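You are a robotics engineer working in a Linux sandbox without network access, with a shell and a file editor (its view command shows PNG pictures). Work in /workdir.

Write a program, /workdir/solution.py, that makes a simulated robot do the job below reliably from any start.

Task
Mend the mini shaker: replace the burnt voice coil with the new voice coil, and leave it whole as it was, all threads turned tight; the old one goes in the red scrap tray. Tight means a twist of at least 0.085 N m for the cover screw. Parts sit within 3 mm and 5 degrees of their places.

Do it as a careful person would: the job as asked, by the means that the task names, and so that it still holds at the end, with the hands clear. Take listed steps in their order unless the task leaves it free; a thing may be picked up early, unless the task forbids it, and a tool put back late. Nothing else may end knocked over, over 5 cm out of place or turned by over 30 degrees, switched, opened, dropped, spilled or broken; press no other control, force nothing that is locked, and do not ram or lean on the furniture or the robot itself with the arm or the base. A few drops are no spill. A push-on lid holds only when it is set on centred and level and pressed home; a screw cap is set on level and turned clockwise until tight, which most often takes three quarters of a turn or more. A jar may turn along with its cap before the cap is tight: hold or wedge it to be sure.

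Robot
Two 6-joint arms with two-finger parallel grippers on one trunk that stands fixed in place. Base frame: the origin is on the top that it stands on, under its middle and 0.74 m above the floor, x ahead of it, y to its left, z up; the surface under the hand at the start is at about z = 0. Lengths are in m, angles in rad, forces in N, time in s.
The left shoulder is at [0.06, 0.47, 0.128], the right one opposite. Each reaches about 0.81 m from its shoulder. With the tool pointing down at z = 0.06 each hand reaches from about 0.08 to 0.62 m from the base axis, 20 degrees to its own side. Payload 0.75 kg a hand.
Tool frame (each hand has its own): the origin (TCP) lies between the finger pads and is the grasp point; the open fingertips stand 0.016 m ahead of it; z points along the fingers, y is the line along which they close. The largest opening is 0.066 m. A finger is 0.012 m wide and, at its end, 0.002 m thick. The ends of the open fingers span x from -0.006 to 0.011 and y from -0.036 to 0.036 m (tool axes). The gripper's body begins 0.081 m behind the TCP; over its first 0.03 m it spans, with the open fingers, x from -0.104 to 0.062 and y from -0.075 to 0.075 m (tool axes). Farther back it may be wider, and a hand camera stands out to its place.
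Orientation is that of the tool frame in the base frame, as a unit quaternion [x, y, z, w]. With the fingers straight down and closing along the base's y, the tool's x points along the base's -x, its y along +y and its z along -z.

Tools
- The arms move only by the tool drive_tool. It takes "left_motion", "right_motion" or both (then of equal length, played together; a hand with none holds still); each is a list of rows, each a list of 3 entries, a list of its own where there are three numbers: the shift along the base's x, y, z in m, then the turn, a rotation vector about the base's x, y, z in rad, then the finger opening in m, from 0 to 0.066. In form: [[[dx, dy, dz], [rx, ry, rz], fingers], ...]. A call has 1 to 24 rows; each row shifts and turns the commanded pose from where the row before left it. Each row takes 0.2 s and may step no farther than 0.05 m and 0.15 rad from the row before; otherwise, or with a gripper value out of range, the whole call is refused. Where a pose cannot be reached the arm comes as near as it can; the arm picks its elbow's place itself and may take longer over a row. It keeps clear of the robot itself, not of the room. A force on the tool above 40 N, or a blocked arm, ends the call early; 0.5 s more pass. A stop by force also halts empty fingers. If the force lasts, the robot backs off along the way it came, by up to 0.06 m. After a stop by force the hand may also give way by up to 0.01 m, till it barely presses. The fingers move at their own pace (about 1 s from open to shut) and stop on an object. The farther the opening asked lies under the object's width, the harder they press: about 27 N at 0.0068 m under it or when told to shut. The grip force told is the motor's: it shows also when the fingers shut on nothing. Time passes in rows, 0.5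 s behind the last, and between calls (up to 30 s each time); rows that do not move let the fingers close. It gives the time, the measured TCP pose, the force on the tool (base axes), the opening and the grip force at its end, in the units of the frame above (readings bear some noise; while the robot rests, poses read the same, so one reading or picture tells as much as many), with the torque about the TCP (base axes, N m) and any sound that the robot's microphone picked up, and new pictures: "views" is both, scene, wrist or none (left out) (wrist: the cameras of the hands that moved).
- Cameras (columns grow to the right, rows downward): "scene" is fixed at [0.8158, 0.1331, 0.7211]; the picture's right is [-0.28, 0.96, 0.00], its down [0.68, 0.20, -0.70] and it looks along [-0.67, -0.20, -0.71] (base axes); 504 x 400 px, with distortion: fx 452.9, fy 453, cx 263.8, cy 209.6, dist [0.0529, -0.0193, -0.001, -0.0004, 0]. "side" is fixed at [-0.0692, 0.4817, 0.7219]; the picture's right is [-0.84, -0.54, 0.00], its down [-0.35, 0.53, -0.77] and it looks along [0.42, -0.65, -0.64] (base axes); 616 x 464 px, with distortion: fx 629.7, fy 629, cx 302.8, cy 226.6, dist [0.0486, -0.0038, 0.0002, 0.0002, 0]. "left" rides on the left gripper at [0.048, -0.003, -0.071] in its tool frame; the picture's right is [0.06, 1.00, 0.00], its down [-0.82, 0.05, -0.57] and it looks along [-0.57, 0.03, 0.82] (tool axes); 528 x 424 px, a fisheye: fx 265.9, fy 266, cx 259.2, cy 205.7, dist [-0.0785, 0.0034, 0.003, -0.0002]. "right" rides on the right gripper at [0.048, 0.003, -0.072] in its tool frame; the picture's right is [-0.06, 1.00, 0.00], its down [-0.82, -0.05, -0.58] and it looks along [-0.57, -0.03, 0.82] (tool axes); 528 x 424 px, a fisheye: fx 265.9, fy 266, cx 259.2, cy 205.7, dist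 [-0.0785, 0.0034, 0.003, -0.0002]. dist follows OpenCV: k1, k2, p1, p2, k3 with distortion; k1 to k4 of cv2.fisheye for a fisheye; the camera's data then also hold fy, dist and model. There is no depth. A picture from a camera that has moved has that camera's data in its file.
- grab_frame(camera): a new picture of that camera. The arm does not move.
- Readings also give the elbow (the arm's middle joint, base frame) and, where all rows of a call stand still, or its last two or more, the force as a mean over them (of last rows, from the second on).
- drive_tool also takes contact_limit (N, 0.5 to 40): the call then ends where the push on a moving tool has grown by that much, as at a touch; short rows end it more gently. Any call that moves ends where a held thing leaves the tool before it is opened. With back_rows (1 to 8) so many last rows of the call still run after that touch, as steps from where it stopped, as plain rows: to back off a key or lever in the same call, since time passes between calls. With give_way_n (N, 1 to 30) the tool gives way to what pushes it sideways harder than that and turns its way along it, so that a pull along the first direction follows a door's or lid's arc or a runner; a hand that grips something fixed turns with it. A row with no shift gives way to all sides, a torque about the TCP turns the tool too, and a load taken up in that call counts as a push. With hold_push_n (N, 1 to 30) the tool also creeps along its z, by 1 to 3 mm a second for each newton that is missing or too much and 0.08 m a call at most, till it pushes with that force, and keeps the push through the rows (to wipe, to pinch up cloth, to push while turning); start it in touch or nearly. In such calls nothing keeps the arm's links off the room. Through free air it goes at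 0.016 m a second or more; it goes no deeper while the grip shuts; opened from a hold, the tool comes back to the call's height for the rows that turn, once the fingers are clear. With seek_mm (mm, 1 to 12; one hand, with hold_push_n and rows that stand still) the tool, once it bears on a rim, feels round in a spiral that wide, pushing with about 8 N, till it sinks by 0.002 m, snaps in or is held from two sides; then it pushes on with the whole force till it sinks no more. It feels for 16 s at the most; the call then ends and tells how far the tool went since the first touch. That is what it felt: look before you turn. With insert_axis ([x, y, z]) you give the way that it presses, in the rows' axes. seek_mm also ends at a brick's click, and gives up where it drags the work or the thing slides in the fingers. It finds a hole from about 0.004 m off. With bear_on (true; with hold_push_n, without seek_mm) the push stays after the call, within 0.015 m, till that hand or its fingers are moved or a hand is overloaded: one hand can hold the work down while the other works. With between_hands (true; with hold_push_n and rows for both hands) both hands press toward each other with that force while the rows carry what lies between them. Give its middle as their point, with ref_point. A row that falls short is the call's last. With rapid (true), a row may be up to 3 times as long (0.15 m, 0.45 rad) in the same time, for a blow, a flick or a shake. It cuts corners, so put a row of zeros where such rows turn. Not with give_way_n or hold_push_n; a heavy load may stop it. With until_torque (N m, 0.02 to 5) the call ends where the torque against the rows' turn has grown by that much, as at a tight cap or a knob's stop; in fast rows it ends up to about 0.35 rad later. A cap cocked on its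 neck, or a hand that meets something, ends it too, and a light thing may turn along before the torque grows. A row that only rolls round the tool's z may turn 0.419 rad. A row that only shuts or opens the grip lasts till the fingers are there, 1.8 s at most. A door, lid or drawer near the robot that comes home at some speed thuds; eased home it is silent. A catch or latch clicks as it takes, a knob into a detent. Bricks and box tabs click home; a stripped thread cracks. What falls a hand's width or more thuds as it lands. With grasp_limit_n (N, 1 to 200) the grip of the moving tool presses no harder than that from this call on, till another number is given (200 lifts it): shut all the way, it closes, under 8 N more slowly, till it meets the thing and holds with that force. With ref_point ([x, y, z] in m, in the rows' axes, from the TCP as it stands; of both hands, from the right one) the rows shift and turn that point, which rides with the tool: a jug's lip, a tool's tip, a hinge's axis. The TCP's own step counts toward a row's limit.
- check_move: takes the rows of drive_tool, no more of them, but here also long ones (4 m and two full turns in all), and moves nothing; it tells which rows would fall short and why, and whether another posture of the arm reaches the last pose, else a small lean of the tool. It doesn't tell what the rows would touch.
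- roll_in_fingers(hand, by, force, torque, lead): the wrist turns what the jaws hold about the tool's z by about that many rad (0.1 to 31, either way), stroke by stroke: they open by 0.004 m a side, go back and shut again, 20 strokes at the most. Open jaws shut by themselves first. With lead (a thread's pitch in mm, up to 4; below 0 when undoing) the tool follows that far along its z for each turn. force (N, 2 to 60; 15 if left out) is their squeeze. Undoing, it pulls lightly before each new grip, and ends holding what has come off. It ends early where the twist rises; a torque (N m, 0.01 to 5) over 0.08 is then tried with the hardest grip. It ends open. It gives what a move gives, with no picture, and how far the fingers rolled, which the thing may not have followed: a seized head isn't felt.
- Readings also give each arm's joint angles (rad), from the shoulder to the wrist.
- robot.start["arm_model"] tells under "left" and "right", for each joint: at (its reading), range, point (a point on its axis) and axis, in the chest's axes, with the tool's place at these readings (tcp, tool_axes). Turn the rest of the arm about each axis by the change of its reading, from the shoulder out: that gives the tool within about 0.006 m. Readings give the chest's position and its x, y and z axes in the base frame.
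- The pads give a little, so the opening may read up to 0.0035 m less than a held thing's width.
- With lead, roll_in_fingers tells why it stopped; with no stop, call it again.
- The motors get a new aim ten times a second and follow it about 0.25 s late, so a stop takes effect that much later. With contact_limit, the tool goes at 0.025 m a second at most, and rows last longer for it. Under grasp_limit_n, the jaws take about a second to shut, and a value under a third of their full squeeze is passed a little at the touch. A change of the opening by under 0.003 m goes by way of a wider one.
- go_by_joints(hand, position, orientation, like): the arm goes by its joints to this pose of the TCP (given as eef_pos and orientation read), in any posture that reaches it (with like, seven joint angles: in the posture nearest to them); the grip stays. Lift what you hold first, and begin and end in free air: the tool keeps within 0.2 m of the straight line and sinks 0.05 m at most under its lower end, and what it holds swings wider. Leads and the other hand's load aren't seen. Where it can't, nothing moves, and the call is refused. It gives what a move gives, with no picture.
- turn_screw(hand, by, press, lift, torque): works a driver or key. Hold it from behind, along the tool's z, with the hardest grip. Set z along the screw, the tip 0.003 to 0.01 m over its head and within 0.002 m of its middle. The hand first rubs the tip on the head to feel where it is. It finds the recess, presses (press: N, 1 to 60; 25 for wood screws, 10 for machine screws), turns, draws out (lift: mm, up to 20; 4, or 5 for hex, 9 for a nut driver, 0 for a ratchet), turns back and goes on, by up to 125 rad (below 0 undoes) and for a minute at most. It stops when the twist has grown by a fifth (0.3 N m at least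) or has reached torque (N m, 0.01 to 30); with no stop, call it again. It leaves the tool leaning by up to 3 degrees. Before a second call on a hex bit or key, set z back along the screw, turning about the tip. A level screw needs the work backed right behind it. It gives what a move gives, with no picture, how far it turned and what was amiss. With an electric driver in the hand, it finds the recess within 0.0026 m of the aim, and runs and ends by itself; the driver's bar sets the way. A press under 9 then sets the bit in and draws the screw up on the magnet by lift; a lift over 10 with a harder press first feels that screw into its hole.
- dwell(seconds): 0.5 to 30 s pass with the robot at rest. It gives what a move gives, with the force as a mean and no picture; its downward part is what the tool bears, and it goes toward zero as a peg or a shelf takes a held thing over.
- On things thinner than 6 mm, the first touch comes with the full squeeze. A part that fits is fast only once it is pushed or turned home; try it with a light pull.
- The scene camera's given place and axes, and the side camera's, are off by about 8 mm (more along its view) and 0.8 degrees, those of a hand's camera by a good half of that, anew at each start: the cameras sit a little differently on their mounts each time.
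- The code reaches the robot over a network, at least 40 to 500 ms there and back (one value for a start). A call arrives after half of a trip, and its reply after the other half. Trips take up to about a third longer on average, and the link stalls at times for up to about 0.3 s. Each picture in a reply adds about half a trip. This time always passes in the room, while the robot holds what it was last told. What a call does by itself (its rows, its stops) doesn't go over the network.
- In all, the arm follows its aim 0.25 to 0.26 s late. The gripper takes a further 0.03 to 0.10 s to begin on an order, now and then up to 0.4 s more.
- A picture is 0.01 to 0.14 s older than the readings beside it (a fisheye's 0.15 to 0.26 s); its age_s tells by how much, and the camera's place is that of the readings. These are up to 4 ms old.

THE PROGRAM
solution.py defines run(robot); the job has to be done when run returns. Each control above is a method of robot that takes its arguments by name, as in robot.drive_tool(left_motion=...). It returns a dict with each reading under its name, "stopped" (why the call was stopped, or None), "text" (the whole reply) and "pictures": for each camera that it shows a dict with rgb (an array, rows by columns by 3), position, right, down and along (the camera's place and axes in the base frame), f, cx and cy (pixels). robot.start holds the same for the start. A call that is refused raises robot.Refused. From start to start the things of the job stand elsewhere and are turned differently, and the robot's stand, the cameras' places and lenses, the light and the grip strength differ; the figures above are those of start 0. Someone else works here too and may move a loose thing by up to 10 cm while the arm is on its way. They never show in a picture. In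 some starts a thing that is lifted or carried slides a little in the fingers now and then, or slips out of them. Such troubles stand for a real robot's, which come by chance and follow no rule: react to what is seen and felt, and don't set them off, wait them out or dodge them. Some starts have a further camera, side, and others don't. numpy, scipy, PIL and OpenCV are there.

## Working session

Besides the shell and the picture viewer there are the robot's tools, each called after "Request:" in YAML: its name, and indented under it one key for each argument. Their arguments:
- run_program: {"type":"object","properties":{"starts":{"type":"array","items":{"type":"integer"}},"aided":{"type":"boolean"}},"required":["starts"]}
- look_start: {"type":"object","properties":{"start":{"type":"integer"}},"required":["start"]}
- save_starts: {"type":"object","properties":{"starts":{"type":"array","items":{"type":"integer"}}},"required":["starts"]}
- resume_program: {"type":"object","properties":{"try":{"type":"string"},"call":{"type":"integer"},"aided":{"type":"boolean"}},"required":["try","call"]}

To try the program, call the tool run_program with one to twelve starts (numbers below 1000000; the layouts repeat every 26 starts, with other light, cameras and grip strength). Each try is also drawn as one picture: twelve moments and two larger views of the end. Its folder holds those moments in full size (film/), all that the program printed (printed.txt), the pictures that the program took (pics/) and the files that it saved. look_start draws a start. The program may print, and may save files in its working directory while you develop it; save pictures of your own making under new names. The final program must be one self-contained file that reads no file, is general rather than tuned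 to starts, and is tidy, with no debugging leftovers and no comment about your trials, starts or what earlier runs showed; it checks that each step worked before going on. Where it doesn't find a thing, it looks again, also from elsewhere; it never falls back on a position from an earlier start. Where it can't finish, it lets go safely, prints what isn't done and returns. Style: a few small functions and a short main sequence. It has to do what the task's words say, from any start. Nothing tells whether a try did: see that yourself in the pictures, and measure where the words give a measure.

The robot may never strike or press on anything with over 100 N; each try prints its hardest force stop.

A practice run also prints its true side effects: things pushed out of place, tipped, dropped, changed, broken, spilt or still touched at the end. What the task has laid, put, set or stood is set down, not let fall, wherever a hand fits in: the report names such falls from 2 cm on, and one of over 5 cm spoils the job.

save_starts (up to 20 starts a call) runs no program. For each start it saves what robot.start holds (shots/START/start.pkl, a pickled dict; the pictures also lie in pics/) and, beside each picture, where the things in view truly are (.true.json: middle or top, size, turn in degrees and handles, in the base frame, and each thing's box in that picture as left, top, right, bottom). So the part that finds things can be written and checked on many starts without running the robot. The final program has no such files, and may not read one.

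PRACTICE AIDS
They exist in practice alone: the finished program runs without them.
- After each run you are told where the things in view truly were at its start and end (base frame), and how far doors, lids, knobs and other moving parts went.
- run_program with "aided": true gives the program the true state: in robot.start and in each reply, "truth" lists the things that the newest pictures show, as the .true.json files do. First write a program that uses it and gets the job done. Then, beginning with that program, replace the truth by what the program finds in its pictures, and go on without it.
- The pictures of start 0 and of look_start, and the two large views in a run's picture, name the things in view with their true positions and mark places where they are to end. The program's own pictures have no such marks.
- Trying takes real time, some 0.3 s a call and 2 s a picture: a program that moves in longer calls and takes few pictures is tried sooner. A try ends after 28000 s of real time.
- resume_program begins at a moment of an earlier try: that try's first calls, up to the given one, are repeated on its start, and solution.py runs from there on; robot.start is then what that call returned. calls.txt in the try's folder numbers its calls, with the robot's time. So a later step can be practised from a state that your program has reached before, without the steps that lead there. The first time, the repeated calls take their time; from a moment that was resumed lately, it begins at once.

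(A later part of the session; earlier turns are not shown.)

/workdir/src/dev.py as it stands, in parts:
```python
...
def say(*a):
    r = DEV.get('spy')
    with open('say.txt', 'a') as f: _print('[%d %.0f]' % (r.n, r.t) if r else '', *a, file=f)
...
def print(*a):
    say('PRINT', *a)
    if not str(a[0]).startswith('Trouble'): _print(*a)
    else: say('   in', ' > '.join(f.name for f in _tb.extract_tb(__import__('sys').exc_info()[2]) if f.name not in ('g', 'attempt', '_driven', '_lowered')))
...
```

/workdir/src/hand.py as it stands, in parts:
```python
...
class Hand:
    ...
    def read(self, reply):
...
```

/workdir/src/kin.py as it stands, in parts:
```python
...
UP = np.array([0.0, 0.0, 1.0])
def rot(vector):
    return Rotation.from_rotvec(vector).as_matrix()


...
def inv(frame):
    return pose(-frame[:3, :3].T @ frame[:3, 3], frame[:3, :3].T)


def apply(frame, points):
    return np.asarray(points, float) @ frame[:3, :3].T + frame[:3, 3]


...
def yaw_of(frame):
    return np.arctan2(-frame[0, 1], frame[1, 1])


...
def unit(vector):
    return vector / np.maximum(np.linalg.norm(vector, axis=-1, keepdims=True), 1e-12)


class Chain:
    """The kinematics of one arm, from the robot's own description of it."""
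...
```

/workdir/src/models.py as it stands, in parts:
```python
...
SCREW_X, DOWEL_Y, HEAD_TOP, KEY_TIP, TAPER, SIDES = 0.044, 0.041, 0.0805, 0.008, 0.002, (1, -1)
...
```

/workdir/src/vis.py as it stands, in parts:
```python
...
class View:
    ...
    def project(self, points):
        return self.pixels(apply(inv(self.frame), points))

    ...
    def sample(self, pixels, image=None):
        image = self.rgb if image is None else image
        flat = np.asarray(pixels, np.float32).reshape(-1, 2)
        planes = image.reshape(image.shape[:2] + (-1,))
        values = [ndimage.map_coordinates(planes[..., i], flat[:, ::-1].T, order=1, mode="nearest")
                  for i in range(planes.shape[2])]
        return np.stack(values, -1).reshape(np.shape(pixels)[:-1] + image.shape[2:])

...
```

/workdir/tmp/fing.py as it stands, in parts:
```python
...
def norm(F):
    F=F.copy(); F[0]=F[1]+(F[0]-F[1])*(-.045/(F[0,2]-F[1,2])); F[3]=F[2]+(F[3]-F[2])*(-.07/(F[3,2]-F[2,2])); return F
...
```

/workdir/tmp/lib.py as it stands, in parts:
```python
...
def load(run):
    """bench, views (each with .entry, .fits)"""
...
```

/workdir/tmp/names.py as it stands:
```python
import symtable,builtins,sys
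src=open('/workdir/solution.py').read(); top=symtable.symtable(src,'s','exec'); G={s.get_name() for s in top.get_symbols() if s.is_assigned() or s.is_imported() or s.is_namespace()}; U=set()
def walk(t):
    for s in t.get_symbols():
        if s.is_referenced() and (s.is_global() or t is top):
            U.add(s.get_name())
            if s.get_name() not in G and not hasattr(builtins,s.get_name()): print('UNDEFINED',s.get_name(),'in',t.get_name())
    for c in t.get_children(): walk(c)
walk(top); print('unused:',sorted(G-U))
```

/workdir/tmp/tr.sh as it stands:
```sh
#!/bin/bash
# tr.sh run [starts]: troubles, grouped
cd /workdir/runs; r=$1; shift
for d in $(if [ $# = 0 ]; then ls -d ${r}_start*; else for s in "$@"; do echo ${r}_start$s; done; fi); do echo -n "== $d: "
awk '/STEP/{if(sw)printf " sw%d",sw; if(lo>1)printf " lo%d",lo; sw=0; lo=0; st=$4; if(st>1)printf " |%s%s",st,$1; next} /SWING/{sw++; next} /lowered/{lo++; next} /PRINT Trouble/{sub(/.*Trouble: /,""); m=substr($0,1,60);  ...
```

Request:
run_program:
  starts: [60,47,62,56,54,30]

```text
start 60: the program ran to its end; ended at 372 s after 235 calls; force stops 0; side effects: none; picture: runs/044_start60/film.png
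truly, at the start (base frame, m): mini shaker body middle [0.33, -0.09, 0.038], turned -58.0 degrees; new voice coil middle [0.356, -0.283, 0.039], turned 172.0 degrees; flexure ring middle [0.33, -0.09, 0.072], turned -58.0 degrees; shaker cover middle [0.33, -0.09, 0.079], turned -58.0 degrees; cover screw middle [0.307, -0.053, 0.07], turned -58.0 degrees; cover screw middle [0.354, -0.127, 0.07], turned -58.0 degrees; burnt voice coil middle [0.33, -0.09, 0.074], turned -58.0 degrees; red scrap tray top [0.258, 0.074, 0.004], turned -177.0 degrees; t-handle hex key middle [0.343, -0.394, 0.059], turned -6.0 degrees; red scrap tray middle [0.258, 0.074, 0.015], turned -177.0 degrees; spares board middle [0.328, -0.352, 0.02], turned -96.0 degrees; shaker leaflet middle [0.548, -0.024, 0.133], turned -92.0 degrees; orange t-shirt middle [0.571, -0.377, 0.03], its own corners (two of the hem, then the upper outer ends) [[0.539, -0.388, 0.009], [0.564, -0.395, 0.001], [0.629, -0.463, 0.001], [0.544, -0.277, 0.002]], the middle of its top edge [0.614, -0.36, 0.002], 22% lying open; red lead middle [0.412, -0.521, 0.003]; yellow lead middle [0.412, -0.544, 0.003]; red shop towel middle [0.57, 0.356, 0.023], its own corners [[0.642, 0.344, 0.011], [0.627, 0.274, 0.001], [0.598, 0.299, 0.02], [0.526, 0.455, 0.001]], 21% lying open
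truly, at the end (base frame, m): mini shaker body middle [0.33, -0.09, 0.038], turned -58.0 degrees; new voice coil middle [0.356, -0.286, 0.039], turned 170.0 degrees; shaker cover middle [0.33, -0.09, 0.079], turned -58.0 degrees; cover screw middle [0.307, -0.053, 0.07], turned -103.0 degrees; cover screw middle [0.354, -0.127, 0.07], turned -85.0 degrees; burnt voice coil middle [0.33, -0.09, 0.074], turned -58.0 degrees; red scrap tray top [0.258, 0.074, 0.004], turned -177.0 degrees; t-handle hex key middle [0.339, -0.397, 0.059], turned -7.0 degrees; blue shop towel middle [0.3, 0.488, 0.016], its own corners [[0.311, 0.526, 0.001], [0.379, 0.483, 0.019], [0.353, 0.503, 0.019], [0.179, 0.534, 0.001]], 29% lying open; red plug middle [0.169, -0.522, 0.007], turned 90.0 degrees; spares board middle [0.325, -0.354, 0.02], turned -98.0 degrees; yellow plug middle [0.169, -0.546, 0.007], turned 90.0 degrees; green plug middle [0.169, -0.57, 0.007], turned 90.0 degrees; blue plug middle [0.169, -0.59, 0.007], turned -90.0 degrees; white plug middle [0.169, -0.618, 0.007], turned 90.0 degrees; red lead middle [0.412, -0.521, 0.003]
The shaker is mended.

start 47: the program ran to its end; ended at 512 s after 326 calls; force stops 0; side effects: none; picture: runs/044_start47/film.png
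truly, at the start (base frame, m): mini shaker body middle [0.41, -0.047, 0.038], turned -62.0 degrees; new voice coil middle [0.291, -0.385, 0.039], turned 82.0 degrees; shaker cover middle [0.41, -0.047, 0.079], turned -62.0 degrees; cover screw middle [0.389, -0.008, 0.07], turned -62.0 degrees; cover screw middle [0.43, -0.086, 0.07], turned -62.0 degrees; burnt voice coil middle [0.41, -0.047, 0.074], turned -62.0 degrees; red scrap tray top [0.341, 0.181, 0.004], turned -102.0 degrees; red scrap tray middle [0.341, 0.181, 0.015], turned -102.0 degrees; t-handle hex key middle [0.35, -0.443, 0.059], turned -7.0 degrees; spares board middle [0.335, -0.401, 0.02], turned -97.0 degrees; shaker leaflet middle [0.626, -0.038, 0.133], turned -92.0 degrees; blue shop towel middle [0.35, 0.438, 0.016], its own corners [[0.361, 0.476, 0.001], [0.429, 0.432, 0.019], [0.403, 0.453, 0.019], [0.229, 0.484, 0.001]], 29% lying open; red shop towel middle [0.62, 0.306, 0.023], its own corners [[0.692, 0.294, 0.011], [0.677, 0.224, 0.001], [0.648, 0.249, 0.02], [0.576, 0.405, 0.001]], 21% lying open
truly, at the end (base frame, m): mini shaker body middle [0.41, -0.047, 0.038], turned -62.0 degrees; new voice coil middle [0.291, -0.385, 0.039], turned 82.0 degrees; shaker cover middle [0.41, -0.047, 0.079], turned -62.0 degrees; cover screw middle [0.389, -0.008, 0.07], turned -112.0 degrees; cover screw middle [0.43, -0.086, 0.07], turned -98.0 degrees; burnt voice coil middle [0.41, -0.047, 0.074], turned -62.0 degrees; red scrap tray top [0.341, 0.181, 0.004], turned -102.0 degrees; t-handle hex key middle [0.351, -0.443, 0.059], turned -7.0 degrees; spares board middle [0.335, -0.401, 0.02], turned -97.0 degrees; blue shop towel middle [0.35, 0.438, 0.016], its own corners [[0.361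, 0.476, 0.001], [0.429, 0.432, 0.019], [0.403, 0.453, 0.019], [0.229, 0.484, 0.001]], 29% lying open; red plug middle [0.219, -0.572, 0.007], turned 90.0 degrees; yellow plug middle [0.219, -0.596, 0.007], turned 90.0 degrees; green plug middle [0.219, -0.62, 0.007], turned 90.0 degrees; blue plug middle [0.219, -0.64, 0.007], turned -90.0 degrees; red scrap tray middle [0.341, 0.181, 0.015], turned -102.0 degrees; white plug middle [0.219, -0.668, 0.007], turned 90.0 degrees
The shaker is mended.

start 62: the program ran to its end; ended at 446 s after 274 calls; force stops 0; side effects: none; picture: runs/044_start62/film.png
truly, at the start (base frame, m): mini shaker body middle [0.29, -0.147, 0.038], turned -44.0 degrees; new voice coil middle [0.378, -0.305, 0.039], turned 71.0 degrees; flexure ring middle [0.29, -0.147, 0.072], turned -44.0 degrees; shaker cover middle [0.29, -0.147, 0.079], turned -44.0 degrees; cover screw middle [0.259, -0.117, 0.07], turned -44.0 degrees; cover screw middle [0.322, -0.178, 0.07], turned -44.0 degrees; burnt voice coil middle [0.29, -0.147, 0.074], turned -44.0 degrees; red scrap tray top [0.307, 0.179, 0.004], turned -107.0 degrees; t-handle hex key middle [0.369, -0.377, 0.059], turned 16.0 degrees; spares board middle [0.338, -0.344, 0.02], turned -74.0 degrees; red scrap tray middle [0.307, 0.179, 0.015], turned -107.0 degrees; shaker leaflet middle [0.56, -0.061, 0.133], turned -89.0 degrees; orange t-shirt middle [0.571, -0.427, 0.03], its own corners (two of the hem, then the upper outer ends) [[0.539, -0.438, 0.009], [0.564, -0.445, 0.001], [0.629, -0.513, 0.001], [0.544, -0.327, 0.002]], the middle of its top edge [0.614, -0.41, 0.002], 22% lying open; red lead middle [0.412, -0.571, 0.003]; yellow lead middle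 [0.412, -0.594, 0.003]; green lead middle [0.412, -0.618, 0.003]
truly, at the end (base frame, m): mini shaker body middle [0.29, -0.147, 0.038], turned -44.0 degrees; new voice coil middle [0.378, -0.305, 0.039], turned 71.0 degrees; shaker cover middle [0.29, -0.147, 0.079], turned -44.0 degrees; cover screw middle [0.259, -0.117, 0.07], turned -88.0 degrees; cover screw middle [0.322, -0.178, 0.07], turned -70.0 degrees; burnt voice coil middle [0.29, -0.147, 0.074], turned -44.0 degrees; red scrap tray top [0.307, 0.179, 0.004], turned -107.0 degrees; t-handle hex key middle [0.369, -0.377, 0.059], turned 16.0 degrees; blue shop towel middle [0.3, 0.438, 0.016], its own corners [[0.311, 0.476, 0.001], [0.379, 0.433, 0.019], [0.353, 0.453, 0.019], [0.179, 0.484, 0.001]], 29% lying open; spares board middle [0.338, -0.344, 0.02], turned -74.0 degrees; red plug middle [0.169, -0.572, 0.007], turned 90.0 degrees; yellow plug middle [0.169, -0.596, 0.007], turned 90.0 degrees; green plug middle [0.169, -0.62, 0.007], turned 90.0 degrees; red scrap tray middle [0.307, 0.179, 0.015], turned -107.0 degrees; blue plug middle [0.169, -0.64, 0.007], turned -90.0 degrees; white plug middle [0.169, -0.668, 0.007], turned 90.0 degrees
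The shaker is mended.

start 56: the program ran to its end; ended at 1071 s after 635 calls; force stops 0; side effects: ms key is still touched; picture: runs/044_start56/film.png
truly, at the start (base frame, m): mini shaker body middle [0.286, -0.109, 0.038], turned -123.0 degrees; new voice coil middle [0.375, -0.261, 0.031], turned -23.0 degrees; flexure ring middle [0.286, -0.109, 0.072], turned -123.0 degrees; shaker cover middle [0.286, -0.109, 0.079], turned -123.0 degrees; cover screw middle [0.31, -0.072, 0.07], turned -123.0 degrees; cover screw middle [0.262, -0.146, 0.07], turned -123.0 degrees; burnt voice coil middle [0.286, -0.109, 0.074], turned -123.0 degrees; red scrap tray top [0.365, 0.165, 0.004], turned -121.0 degrees; red scrap tray middle [0.365, 0.165, 0.015], turned -121.0 degrees; shaker leaflet middle [0.587, -0.033, 0.133], turned -82.0 degrees; t-handle hex key middle [0.376, -0.424, 0.059], turned 14.0 degrees; spares board middle [0.347, -0.39, 0.02], turned -76.0 degrees; red shop towel middle [0.62, 0.306, 0.023], its own corners [[0.692, 0.294, 0.011], [0.677, 0.224, 0.001], [0.648, 0.249, 0.02], [0.576, 0.405, 0.001]], 21% lying open; blue shop towel middle [0.35, 0.438, 0.016], its own corners [[0.361, 0.476, 0.001], [0.429, 0.432, 0.019], [0.403, 0.453, 0.019], [0.229, 0.484, 0.001]], 29% lying open
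truly, at the end (base frame, m): mini shaker body middle [0.286, -0.109, 0.038], turned -123.0 degrees; new voice coil middle [0.375, -0.261, 0.031], turned -23.0 degrees; shaker cover middle [0.286, -0.109, 0.079], turned -123.0 degrees; cover screw middle [0.31, -0.072, 0.07], turned -166.0 degrees; cover screw middle [0.262, -0.146, 0.07], turned -161.0 degrees; burnt voice coil middle [0.286, -0.109, 0.074], turned -123.0 degrees; red scrap tray top [0.365, 0.165, 0.004], turned -121.0 degrees; t-handle hex key middle [0.391, -0.417, 0.106], turned 15.0 degrees; spares board middle [0.354, -0.388, 0.02], turned -72.0 degrees; red lead middle [0.462, -0.571, 0.003]; yellow lead middle [0.462, -0.595, 0.003]; orange t-shirt middle [0.621, -0.427, 0.03], its own corners (two of the hem, then the upper outer ends) [[0.589, -0.438, 0.009], [0.614, -0.445, 0.001], [0.679, -0.513, 0.001], [0.594, -0.327, 0.002]], the middle of its top edge [0.664, -0.41, 0.002], 22% lying open; green lead middle [0.462, -0.618, 0.003]; blue shop towel middle [0.35, 0.438, 0.016], its own corners [[0.361, 0.476, 0.001], [0.429, 0.432, 0.019], [0.403, 0.453, 0.019], [0.229, 0.484, 0.001]], 29% lying open; red plug middle [0.219, -0.572, 0.007], turned 90.0 degrees; blue lead middle [0.462, -0.642, 0.003]
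Not done: putting the key back.

start 54: the program ran to its end; ended at 308 s after 179 calls; force stops 0; side effects: none; picture: runs/044_start54/film.png
truly, at the start (base frame, m): mini shaker body middle [0.306, -0.099, 0.038], turned -134.0 degrees; new voice coil middle [0.218, -0.283, 0.012], turned 170.0 degrees; flexure ring middle [0.306, -0.099, 0.072], turned -134.0 degrees; shaker cover middle [0.306, -0.099, 0.079], turned -134.0 degrees; cover screw middle [0.337, -0.067, 0.07], turned -134.0 degrees; cover screw middle [0.276, -0.131, 0.07], turned -134.0 degrees; burnt voice coil middle [0.306, -0.099, 0.074], turned -134.0 degrees; red scrap tray top [0.342, 0.258, 0.004], turned -86.0 degrees; t-handle hex key middle [0.379, -0.379, 0.059], turned 4.0 degrees; red scrap tray middle [0.342, 0.258, 0.015], turned -86.0 degrees; shaker leaflet middle [0.58, -0.046, 0.133], turned -88.0 degrees; spares board middle [0.357, -0.34, 0.02], turned -86.0 degrees; red shop towel middle [0.62, 0.306, 0.023], its own corners [[0.692, 0.294, 0.011], [0.677, 0.224, 0.001], [0.648, 0.249, 0.02], [0.576, 0.405, 0.001]], 21% lying open; blue shop towel middle [0.35, 0.438, 0.016], its own corners [[0.361, 0.476, 0.001], [0.429, 0.432, 0.019], [0.403, 0.453, 0.019], [0.229, 0.484, 0.001]], 29% lying open
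truly, at the end (base frame, m): mini shaker body middle [0.306, -0.099, 0.038], turned -134.0 degrees; new voice coil middle [0.218, -0.283, 0.012], turned 170.0 degrees; shaker cover middle [0.306, -0.099, 0.079], turned -134.0 degrees; cover screw middle [0.337, -0.067, 0.07], turned 175.0 degrees; cover screw middle [0.276, -0.131, 0.07], turned -166.0 degrees; burnt voice coil middle [0.306, -0.099, 0.074], turned -134.0 degrees; red scrap tray top [0.342, 0.258, 0.004], turned -86.0 degrees; t-handle hex key middle [0.378, -0.379, 0.059], turned 4.0 degrees; blue shop towel middle [0.35, 0.438, 0.016], its own corners [[0.361, 0.476, 0.001], [0.429, 0.432, 0.019], [0.403, 0.453, 0.019], [0.229, 0.484, 0.001]], 29% lying open; spares board middle [0.357, -0.34, 0.02], turned -86.0 degrees; red plug middle [0.219, -0.572, 0.007], turned 90.0 degrees; yellow plug middle [0.219, -0.596, 0.007], turned 90.0 degrees; red scrap tray middle [0.342, 0.258, 0.015], turned -86.0 degrees; green plug middle [0.219, -0.62, 0.007], turned 90.0 degrees; blue plug middle [0.219, -0.64, 0.007], turned -90.0 degrees; white plug middle [0.219, -0.668, 0.007], turned 90.0 degrees
The shaker is mended.

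start 30: the program ran to its end; ended at 377 s after 243 calls; force stops 0; side effects: none; picture: runs/044_start30/film.png
truly, at the start (base frame, m): mini shaker body middle [0.286, -0.109, 0.038], turned -123.0 degrees; new voice coil middle [0.375, -0.261, 0.031], turned -23.0 degrees; flexure ring middle [0.286, -0.109, 0.072], turned -123.0 degrees; shaker cover middle [0.286, -0.109, 0.079], turned -123.0 degrees; cover screw middle [0.31, -0.072, 0.07], turned -123.0 degrees; cover screw middle [0.262, -0.146, 0.07], turned -123.0 degrees; burnt voice coil middle [0.286, -0.109, 0.074], turned -123.0 degrees; red scrap tray top [0.365, 0.165, 0.004], turned -121.0 degrees; red scrap tray middle [0.365, 0.165, 0.015], turned -121.0 degrees; t-handle hex key middle [0.376, -0.424, 0.059], turned 14.0 degrees; spares board middle [0.347, -0.39, 0.02], turned -76.0 degrees; shaker leaflet middle [0.587, -0.033, 0.133], turned -82.0 degrees; blue shop towel middle [0.35, 0.438, 0.016], its own corners [[0.361, 0.476, 0.001], [0.429, 0.432, 0.019], [0.403, 0.453, 0.019], [0.229, 0.484, 0.001]], 29% lying open; orange t-shirt middle [0.621, -0.427, 0.03], its own corners (two of the hem, then the upper outer ends) [[0.589, -0.438, 0.009], [0.614, -0.445, 0.001], [0.679, -0.513, 0.001], [0.594, -0.327, 0.002]], the middle of its top edge [0.664, -0.41, 0.002], 22% lying open; red shop towel middle [0.62, 0.306, 0.023], its own corners [[0.692, 0.294, 0.011], [0.677, 0.224, 0.001], [0.648, 0.249, 0.02], [0.576, 0.405, 0.001]], 21% lying open; red lead middle [0.462, -0.571, 0.003]
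truly, at the end (base frame, m): mini shaker body middle [0.286, -0.109, 0.038], turned -123.0 degrees; new voice coil middle [0.375, -0.261, 0.031], turned -23.0 degrees; shaker cover middle [0.286, -0.109, 0.079], turned -123.0 degrees; cover screw middle [0.31, -0.072, 0.07], turned -171.0 degrees; cover screw middle [0.262, -0.146, 0.07], turned -153.0 degrees; burnt voice coil middle [0.286, -0.109, 0.074], turned -123.0 degrees; red scrap tray top [0.365, 0.165, 0.004], turned -121.0 degrees; t-handle hex key middle [0.376, -0.424, 0.059], turned 14.0 degrees; spares board middle [0.347, -0.39, 0.02], turned -76.0 degrees; blue shop towel middle [0.35, 0.438, 0.016], its own corners [[0.361, 0.476, 0.001], [0.429, 0.432, 0.019], [0.403, 0.453, 0.019], [0.229, 0.484, 0.001]], 29% lying open; red plug middle [0.219, -0.572, 0.007], turned 90.0 degrees; yellow plug middle [0.219, -0.596, 0.007], turned 90.0 degrees; green plug middle [0.219, -0.62, 0.007], turned 90.0 degrees; blue plug middle [0.219, -0.64, 0.007], turned -90.0 degrees; white plug middle [0.219, -0.668, 0.007], turned 90.0 degrees; red scrap tray middle [0.365, 0.165, 0.015], turned -121.0 degrees
The shaker is mended.
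```

```bash
cd /workdir && tmp/tr.sh 044 | cut -c1-220; for s in 60 47 62 56 54 30; do echo == $s; grep "TIP\|SWING" runs/044_start$s/say.txt | cut -d' ' -f3- | sed 's/  */ /g' | paste - - | cut -c1-120; done; grep -A2 SWING runs/044_start47/say.txt | grep -v "^--\|SWING" | cut -c1-120
```

```text
== 044_start30:  |12[49 sw2 lo4 |13[147 sw1 lo3 |14[202 |15[239
== 044_start47:  |12[57 sw4 lo8 |13[236 sw1 lo3 |14[293 |15[322
== 044_start54:  |12[49 sw1 lo2 |13[105 sw1 lo2 |14[140 |15[175
== 044_start56:  |12[51 sw2 lo4 |13[149 sw5 lo13 |14[394
     [421 a place is out of the right hand's reach. @return_key>put>sink>lower>move**
     [516 a place is out of the right hand's reach. @return_key>put>sink>settle>move
     [521 a place is out of the left hand's reach. @return_key>put>sink>hover>find>inspect>go
     [538 the key's holder has been moved. @return_key>put>sink>check_aim
     [569 a place is out of the right hand's reach. @return_key>put>sink>lower>move
     [575 the key's holder has been moved. @return_key>put>sink>check_aim lo5 |15[575
     [591 the key's holder has been moved. @withdraw>return_key>put>sink>check_aim*
     [602 a place is out of the left hand's reach. @withdraw>return_key>put>sink>hover>find>inspect>go
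     [610 the key's holder has been moved. @withdraw>return_key>put>sink>check_aim*
     [621 a place is out of the left hand's reach. @withdraw>return_key>put>sink>hover>find>inspect>go
     [629 the key's holder has been moved. @withdraw>return_key>put>sink>check_aim*
== 044_start60:  |12[53 sw2 lo4 |13[154 sw1 lo2 |14[200 |15[231
== 044_start62:  |12[51 sw1 lo2 |13[105 sw3 lo6 |14[240 |15[270
== 60
TIP [ 0.5 -0.8 -0.6]	SWING [-0.8 0. ] from [ 0.5 -0. -1. ] to [ 0.3 -0.1 -1.8] 
TIP [-5. 0.4 0.7]	SWING [0.08 1. ] from [ 0.3 1.3 -0.9] to [ 0.3 0.8 -3.3] 
TIP [-1.8 -0.2 -0.3]	SWING [-0.48 1. ] from [ 0.4 0.1 -0.6] to [-0.4 -0.7 -2.4] 
== 47
TIP [-0.4 -1. 0.7]	SWING [-0.8 0. ] from [ 0.7 0.7 -1.2] to [ 0.5 1.1 -2.6] 
TIP [-2.5 -0.2 0.6]	SWING [0.72 0. ] from [ 2. 2.1 -0.4] to [2.3 3.3 1. ] 
TIP [-0.4 -1.2 1.1]	SWING [-0.8 0. ] from [-1.3 0.5 -0.6] to [-0.8 0.1 -6.1] 
TIP [-0.9 -0.6 0.1]	SWING [0. 1.] from [ 0.7 -0.1 -2. ] to [ 0.9 -0.8 -5.1] 
TIP [ 0.2 -0.9 -0.2]	SWING [-0.64 1. ] from [ 0.8 -0.2 -0.6] to [ 0.8 -1.4 -4.6] 
== 62
TIP [-2.9 -0.6 0.1]	SWING [-0.72 1. ] from [ 0.2 0.5 -1. ] to [-0.3 0.6 -3.1] 
TIP [-3.5 -0.7 0.1]	SWING [-0.8 0. ] from [ 0.3 -0.4 -0.9] to [-0.7 0.3 -3. ] 
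TIP [-2.7 0.1 0.6]	SWING [-0.8 0. ] from [-0.4 0.1 -0.8] to [-0.9 0.9 -3.2] 
TIP [-2.8 0.6 -0.8]	SWING [-0.16 1. ] from [-0.1 0.3 -1.4] to [-0.4 0.2 -3.8] 
== 56
TIP [-2.3 0.5 -0.2]	SWING [-0.8 0. ] from [ 0.4 0.9 -1.6] to [-0.5 1.2 -4.6] 
TIP [-4.2 -0. 0.3]	SWING [0. 1.] from [ 0.1 -0.2 -1.6] to [ 0.8 -0.8 -4.1] 
TIP [-0.4 0.4 -0.2]	SWING [-0.8 0. ] from [ 0.4 -0.5 -1. ] to [-0.4 0. -2.4] 
TIP [-2.8 0.9 -0. ]	SWING [-0.8 0. ] from [ 0.1 -0. -1.3] to [ 0. 0.9 -0.7] 
TIP [-3.7 0.8 0.2]	SWING [-0.8 0. ] from [-0.5 0.2 -1.3] to [-1.5 0.9 -0.7] 
TIP [-3.6 0.4 -0.5]	SWING [-0.8 0. ] from [-0.1 0.8 -1.5] to [-1.1 1.8 -1.2] 
TIP [-3.7 0.3 -1.6]	SWING [0.08 1. ] from [-0.2 0.3 -1.7] to [ 1. 0. -3.5] 
== 54
TIP [ 0.2 -0.4 -1. ]	SWING [-0.24 1. ] from [ 0.3 -0.5 -3.3] to [ 1.2 0.2 -3. ] 
TIP [ 0.6 -0.5 -0.7]	SWING [0.08 1. ] from [-0.3 -0.2 -3. ] to [ 0.2 -0.4 -2.6] 
== 30
TIP [ 0.2 -0.7 -0.2]	SWING [-0.8 0. ] from [ 0.5 -0. -1.8] to [-1.1 -0.5 -5.3] 
TIP [-0.7 0.6 -0.3]	SWING [-0.08 1. ] from [ 0.1 0.1 -1.9] to [ 0.3 0.1 -4.6] 
TIP [-1.7 -0.6 0.3]	SWING [-0.8 1. ] from [-0.6 -0.4 -0.8] to [-2.2 -0.1 -3.7] 
    tw -6 -13 -8 -7 3 -6 2 -8 -6 -7 -3 -5 -8 -8 -2 -7 -7 2 -7 -3 -7 
    z  -1.2 -1.1 -0.9 -0.6 -0.7 -1.0 -1.9 -1.8 -2.0 -2.2 -2.8 -1.9 -1.7 -1.8 -1.9 -2.7 -2.4 -2.1 -2.5 -2.5 -2.6
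    tw -1 -5 
    z  -0.4 1.0
    tw -1 -6 -4 -5 -4 -7 0 -3 6 10 -6 -4 -2 1 0 -5 1 8 7 3 14 
    z  -0.6 -0.4 -0.6 -0.7 -1.0 -1.1 -1.1 -1.1 -2.7 -4.1 -5.3 -5.2 -5.5 -5.4 -5.6 -5.7 -5.8 -5.9 -6.1 -6.2 -6.1
    tw -10 -10 -9 -7 -4 -6 -13 1 14 19 21 
    z  -2.0 -2.1 -2.2 -2.7 -3.3 -4.1 -4.8 -4.8 -4.7 -4.9 -5.1
    tw -12 -4 -9 -8 6 3 -4 4 0 -8 -9 3 -3 -4 1 6 12 9 26 
    z  -0.6 -0.4 -0.2 -0.4 -0.7 -0.9 -1.5 -3.0 -3.4 -3.4 -3.6 -3.7 -3.9 -4.0 -4.1 -4.3 -4.4 -4.5 -4.6
```

```bash
cd /workdir && cat > tmp/k6.py <<'E'
exec(open('/workdir/tmp/lib.py').read())
for run in sorted(glob.glob('runs/044_*'))+['runs/042_start52','runs/042_start59','runs/042_start73','runs/041_start61']:
    b,V=load(run[5:]); 
    for v in V:
        fs=[f for f in v.fits if f['thing']==7 and f['share']>.7]
        if fs:
            f=fs[0]['after']; to=unit((v.frame[:3,3]-f[:3,3])*[1,1,0]); ac=np.cross(UP,to); p=f[:3,3]
            print(run[5:],*(v.sample(v.project(np.array(x))).mean(0).round(2) for x in ([p+UP*.04+s*.008*ac for s in (-1,1)],[p+UP*.025+.012*to],[p+UP*.025+.012*unit(to+ac*1.5)],[p+UP*.008+.02*s*ac for s in (-1,1)]))); break
E
python3 tmp/k6.py; python3 - <<'E'
exec(open('/workdir/tmp/lib.py').read())
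import re
for s in (56,62,47,60):
    L=pickle.load(open(f'runs/044_start{s}/log.pkl','rb')); print(s)
    for line in open(f'runs/044_start{s}/say.txt'):
        if ' TIP ' in line:
            n=int(line[1:].split()[0]); d=np.array(line.split('TIP')[1].strip(' []\n').split(),float)*1e-3
            e=[e for e in L if e['name']=='look' and e['n']==n][0]; k=e['things'][6][0]; R=rot(UP*yaw_of(e['at']))
            tip=apply(inv(e['at']),apply(k,UP*KEY_TIP)+R@d); p=apply(inv(e['at'])@k,UP*.1005); a=tip-p
            print('  ',n,(tip*1e3).round(1),(p*1e3).round(1),'pitch in hand %.1f, model %.1f'%(np.degrees(np.arctan2(a[0],a[2])),np.degrees(np.arcsin(-(inv(e['at'])@k)[0,2]))),'len %.1f'%(np.linalg.norm(a)*1e3))
st=pickle.load(open('runs/044_start56/state_1.pkl','rb'))['start']; print(Chain(st,'right').limits)
L=pickle.load(open(f'runs/044_start56/log.pkl','rb')); print([e['q'] for e in L if e['name']=='drive_tool' and e['n'] in (63,64,420,421)])
E
```

```text
044_start30 [0.83 0.8  0.67] [0.56 0.48 0.31] [0.6  0.55 0.4 ] [0.41 0.42 0.4 ]
044_start47 [0.74 0.76 0.64] [0.5  0.45 0.29] [0.56 0.54 0.39] [0.44 0.47 0.44]
044_start54 [0.84 0.81 0.69] [0.57 0.49 0.31] [0.52 0.47 0.33] [0.42 0.43 0.41]
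044_start56 [0.79 0.77 0.65] [0.48 0.41 0.25] [0.54 0.49 0.35] [0.41 0.42 0.4 ]
044_start60 [0.85 0.82 0.7 ] [0.56 0.48 0.31] [0.55 0.51 0.38] [0.42 0.43 0.42]
044_start62 [0.91 0.86 0.77] [0.4  0.32 0.19] [0.29 0.26 0.19] [0.45 0.44 0.44]
042_start52 [0.83 0.81 0.69] [0.68 0.63 0.49] [0.62 0.57 0.42] [0.43 0.44 0.42]
042_start59 [0.79 0.79 0.67] [0.57 0.5  0.31] [0.54 0.51 0.36] [0.43 0.45 0.42]
042_start73 [0.83 0.8  0.68] [0.56 0.48 0.31] [0.6  0.56 0.41] [0.42 0.43 0.42]
041_start61 [0.62 0.42 0.21] [0.58 0.54 0.36] [0.59 0.58 0.45] [0.44 0.46 0.43]
56
   76 [53.7  0.  86.3] [ 3.4 -0.   8.4] pitch in hand 32.8, model 31.4 len 92.7
   124 [55.2 -0.3 85.3] [ 2.8 -0.1  9.4] pitch in hand 34.6, model 32.0 len 92.2
   161 [53.7 -0.7 85.8] [ 3.6 -0.   7.9] pitch in hand 32.7, model 32.5 len 92.7
   208 [55.9 -0.1 84.6] [ 3.5 -0.   8.4] pitch in hand 34.5, model 32.7 len 92.5
   268 [58.  -0.2 82.9] [3.4 0.  8.5] pitch in hand 36.3, model 34.0 len 92.3
   325 [60.7 -0.3 81.3] [3.  0.  8.3] pitch in hand 38.3, model 36.1 len 93.0
   372 [62.5 -0.8 79.7] [2.8 0.2 6.9] pitch in hand 39.4, model 37.1 len 94.2
62
   74 [52.8  0.1 87.4] [ 3.6 -0.1  9.1] pitch in hand 32.2, model 30.4 len 92.4
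   119 [53.5 -0.1 87. ] [ 3.5 -0.1  9.2] pitch in hand 32.7, model 30.6 len 92.4
   166 [54.1 -0.5 86.4] [ 3.9 -0.1  9.4] pitch in hand 33.1, model 31.4 len 91.9
   213 [54.8 -0.7 87.2] [ 3.8 -0.1  9. ] pitch in hand 33.1, model 31.4 len 93.4
47
   80 [51.4 -0.5 87.7] [3.  0.  9.7] pitch in hand 31.8, model 31.6 len 91.8
   132 [52.6 -0.6 86.5] [ 3.  -0.   9.1] pitch in hand 32.6, model 31.1 len 91.9
   162 [52.9 -0.8 86.7] [ 3.1 -0.4 10. ] pitch in hand 32.9, model 32.7 len 91.4
   208 [53.6 -0.6 86.9] [ 3.3 -0.2  9.4] pitch in hand 33.0, model 32.5 len 92.4
   249 [53.6 -0.5 86.8] [ 3.4 -0.1  8.8] pitch in hand 32.8, model 32.9 len 92.7
60
   79 [51.2 -0.8 88.3] [3.8 0.2 8.2] pitch in hand 30.6, model 30.9 len 93.1
   127 [50.8 -0.9 88.6] [ 3.  -0.1 10.2] pitch in hand 31.4, model 28.3 len 91.9
   167 [51.7 -1.1 88.2] [3.6 0.1 8.9] pitch in hand 31.2, model 30.1 len 92.8
[[-3.05  3.05]
 [-1.82  1.22]
 [ 0.03  3.11]
 [-3.05  3.05]
 [-1.83  2.2 ]
 [-3.05  3.05]]
[array([ 0.14, -0.49,  2.16, -0.01,  0.91, -0.1 ]), array([ 0.13, -0.41,  2.57,  0.21,  0.28, -0.33]), array([ 0.12, -0.41,  2.57,  0.22,  0.27, -0.33])]
```

```bash
cd /workdir && ls && wc -l src/*.py && cat b.sh && cat src/screws.py
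```

```text
__pycache__
b.sh
bo.sh
old
old2
pics
runs
shots
solution.py
src
start0
tmp
  217 src/bench.py
  241 src/carry.py
  118 src/dev.py
  258 src/hand.py
  117 src/kin.py
   50 src/main.py
  147 src/models.py
  181 src/screws.py
   10 src/t1.py
   17 src/t2.py
   15 src/t3.py
   22 src/t4.py
   27 src/t5.py
   34 src/t6.py
   13 src/t7.py
  259 src/vis.py
 1726 total
#!/bin/bash
cd /workdir/src; cat kin.py vis.py models.py hand.py bench.py carry.py screws.py main.py dev.py > ../solution.py
[ -n "$1" ] && echo "$1" >> ../solution.py
cd ..; python3 -m pyflakes solution.py 2>/dev/null; python3 tmp/names.py; [ -z "$1" ] && python3 tmp/smoke.py; true


# ---------------------------------------------------------------- the screws

STROKE, STROKES, ASTRIDE, DOWN = 5.4, 16, 0.018, 0.001
ALONG = np.array([0.0003, 0.0003, 0.003, 0.001, 0.001, 0.001])  # how far off a screw's pose may be
SWEEP, PRESS, TIGHT = 0.8, 0.0012, 0.15
KEY_PITCHES = (0.55, 0.6, 0.5, 0.65, 0.45, 0.7, 0.75)


def rise(screw):
    return screw.local[2, 3]


def astride(hand, screw, yaw):
    """The tool's pose with the fingertips beside the screw's head."""
    tips = screw.point(0.0777 - rise(screw) / 2)
    return hand.leaning(hanging(tips, yaw) @ pose(-TIPS), tips)


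def approach(bench, screw):
    hand = bench.nearest(screw)[0]
    bench.find(bench.shaker, hand)
    bench.go(hand, astride(hand, screw, hand.heading(screw.point())) @ pose(-0.015 * UP), ASTRIDE)
    hand.relax()
    return hand


def face(hand, swing):
    """Rolls the open fingers till they are turned by swing from the arm's heading."""
    angle = wrap(yaw_of(hand.at) - hand.heading(hand.at[:3, 3])) - swing
    if abs(angle) > 0.01:
        hand.roll(angle, until_torque=0.25)


def gauge(bench, hand, screw):
    """How far the screw stands out, as seen from over the middle of the shaker."""
    outward = np.arctan2(*(screw.point() - bench.shaker.point())[1::-1])
    face(hand, np.clip(wrap(outward - hand.heading(screw.point())), -STROKE / 2, STROKE / 2))
    view = hand.look()
    if not bench.track(view, bench.shaker, np.array([1, 1, 0.2, 0.2, 0.2, 1]) * FRESH):
        raise Trouble("the shaker has been moved")
    fits = [bench.fit(view, screw, raised(screw.at, height - rise(screw)), ALONG) for height in (0.001, 0.003, 0.005)]
    frame, share = max(fits, key=lambda fit: fit[1])
    if share < FOUND:
        raise Trouble("a cover screw isn't in its hole")
    screw.local[2, 3] = (inv(bench.cover.at) @ frame)[2, 3]
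    return rise(screw)


def stroke(hand, screw, angle):
    """Turns the screw with the fingertips."""
    face(hand, angle / 2)
    hand.settle(astride(hand, screw, hand.heading(screw.point()) + angle / 2), 0.0008, 0.0012 + max(rise(screw), 0) / 3)
    if 0.006 < hand.open_to(0.0) < 0.011:
        hand.roll(angle)
    if not 0.006 < hand.width < 0.011:
        raise Trouble("the fingers have lost a cover screw")
    hand.open_to(ASTRIDE)


def spin(bench, screw, angle, near_end, spare):
    """Strokes the screw round till its height has been near the end for so many spare strokes."""
    hand = approach(bench, screw)
    for _ in range(STROKES):
        spare -= near_end(gauge(bench, hand, screw))
        stroke(hand, screw, angle)
        if not spare:
            return hand.move(raised(hand.at, HOVER), 0.01)
    raise Trouble("a cover screw doesn't follow the fingers")


def undo(bench, screw):
    spin(bench, screw, -STROKE, lambda height: height > 0.005, 3)


def run_in(bench, screw):
    """Runs the screw down to its seat, where the fingers may roll off its head."""
    try:
        spin(bench, screw, STROKE, lambda height: height < DOWN, 2)
    except Trouble:
        if rise(screw) > DOWN:
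            raise
        recover(bench)


def keyed(hand, hold, tip, swing):
    """The tool's pose, with the key at hold in it, that has the key upright and its tip at that point."""
    tool = pose(tip - UP * KEY_TIP) @ inv(hold)
    return turned(tool, tip, UP * (hand.heading(tip) + swing - yaw_of(tool)))


def take_key(bench):
    """Takes the key, pitched so that its tip is in the camera's view and both screws are within reach."""
    key = bench.key
    bench.find(key)
    hand = bench.nearest(key)[0]
    yaw = lambda: hand.heading(key.point()) + wrap(yaw_of(key.at) - hand.heading(key.point()), np.pi)
    for stretch, pitch in [(stretch, pitch) for stretch in (FIRM, STRETCH) for pitch in KEY_PITCHES]:
        hold = inv(gripping(key, key.at, yaw(), pitch)) @ key.at
        if hand.reaches(*(keyed(hand, hold, screw.point(HEAD_TOP + 0.006), SWEEP) for screw in bench.screws), stretch=stretch):
            bench.holder.set(bench.holder.at)
            return pick(bench, hand, key, lambda: gripping(key, key.at, yaw(), pitch))
    raise Trouble("the screws are out of the key's reach")


def find_tip(view, tip):
    """Where the key's tip, standing on the cover near that point, truly is, by the end of its one dark facet; or None."""
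    facing = unit((view.frame[:3, 3] - tip) * [1, 1, 0])
    aside, beyond = np.mgrid[-80:81, -80:101] * 1e-4
    ground = tip + aside[..., None] * np.cross(UP, facing) - beyond[..., None] * facing
    shade = view.sample(view.project(ground + 0.0025 * facing + TAPER * UP)).mean(-1)
    facet = ndimage.gaussian_filter(np.float32((np.abs(aside) > 0.0014) | (beyond < 0)), 6)[50:-50, 50:-50]
    _, likeness, _, (column, row) = cv2.minMaxLoc(cv2.matchTemplate(shade, facet, cv2.TM_CCOEFF_NORMED))
    return ground[row + 30, column + 30] if likeness > 0.75 else None


def feel_tip(bench):
    """Stands the key on the cover to learn just where its tip is. Gives the key's pose in the hand, or None."""
    key, shaker, hand = bench.key, bench.shaker, bench.key.carrier
    near_side = rot(UP * (hand.heading(shaker.point()) + SWEEP)) @ [-0.028, 0, 0]
    aim = lambda height: keyed(hand, key.local, shaker.point(0.075 + height) + near_side, SWEEP)
    hover(bench, hand, shaker, lambda: aim(0.03))
    hand.move(aim(0.006), 0.01)
    hand.lower(aim(-0.002), 0.0045)
    hand.relax()
    view = hand.look()
    if not bench.track(view, shaker, LEVEL):
        raise Trouble("the shaker has been moved")
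    tip = find_tip(view, np.r_[key.point(KEY_TIP)[:2], shaker.point(0.075)[2]])
    hold = None if tip is None else inv(hand.at) @ pose(tip - key.point(KEY_TIP)) @ key.at
    hand.move(aim(0.013), 0.005)
    return hold


def swing_key(hand, aim, miss):
    """Swings the key clockwise, lightly pressed into the socket. Gives where it ended, and whether the screw is tight."""
    seat, twists = miss(), [0.0, 0.0]
    offset = seat - PRESS * UP
    for swing in np.linspace(SWEEP, -SWEEP, 21)[1:]:
        hand.move(aim(swing, offset), free=False)
        twists.append(hand.twist)
        offset[:2] -= 0.3 * (miss() - seat)[:2]
        offset[2] = np.clip(miss()[2] - PRESS, -0.005, offset[2])
        if np.mean(twists[-3:]) > TIGHT or np.hypot(*miss()[:2]) > 0.004:
            break
    return swing, np.mean(twists[-3:]) > TIGHT and np.hypot(*miss()[:2]) < 0.003


def tighten(bench, screw):
    """Taps the key on the screw's head till it sinks in, and swings it; afresh, till the twist is there."""
    aim = lambda swing, offset: keyed(hand, hold, screw.point(HEAD_TOP) + offset, swing)
    miss = lambda: apply(hand.at @ hold, UP * KEY_TIP) - screw.point(HEAD_TOP)
    for _ in range(5):
        if bench.key.carrier is None:
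            take_key(bench)
        hand, hold = bench.key.carrier, feel_tip(bench)
        if hold is None or apply(hold, UP * bench.key.pinch)[2] > PAD[2] + 0.007:
            return_key(bench)
            continue
        bench.go(hand, aim(SWEEP, 0.007 * UP))
        check_aim(bench, hand, bench.shaker, LEVEL)
        for aside in SPIRAL:
            hand.settle(hand.arched(aim(SWEEP, aside), 0.004), 0.0005, 0.001)
            hand.lower(aim(SWEEP, aside))
            if miss()[2] < -0.0002:
                break
        swing, tight = swing_key(hand, aim, miss)
        hand.move(aim(swing + 0.1, miss()), free=False)
        hand.move(aim(swing + 0.1, 0.008 * UP), 0.004, free=False)
        if tight:
            return
    raise Trouble("the key won't take hold in a cover screw")


def return_key(bench):
    key, place = bench.key, Placed(np.eye(4), bench.holder)
    if key.carrier is None and not sits(bench, bench.find(key), key, place):
        take_key(bench)
    if key.carrier:
        put(bench, key, place)
```

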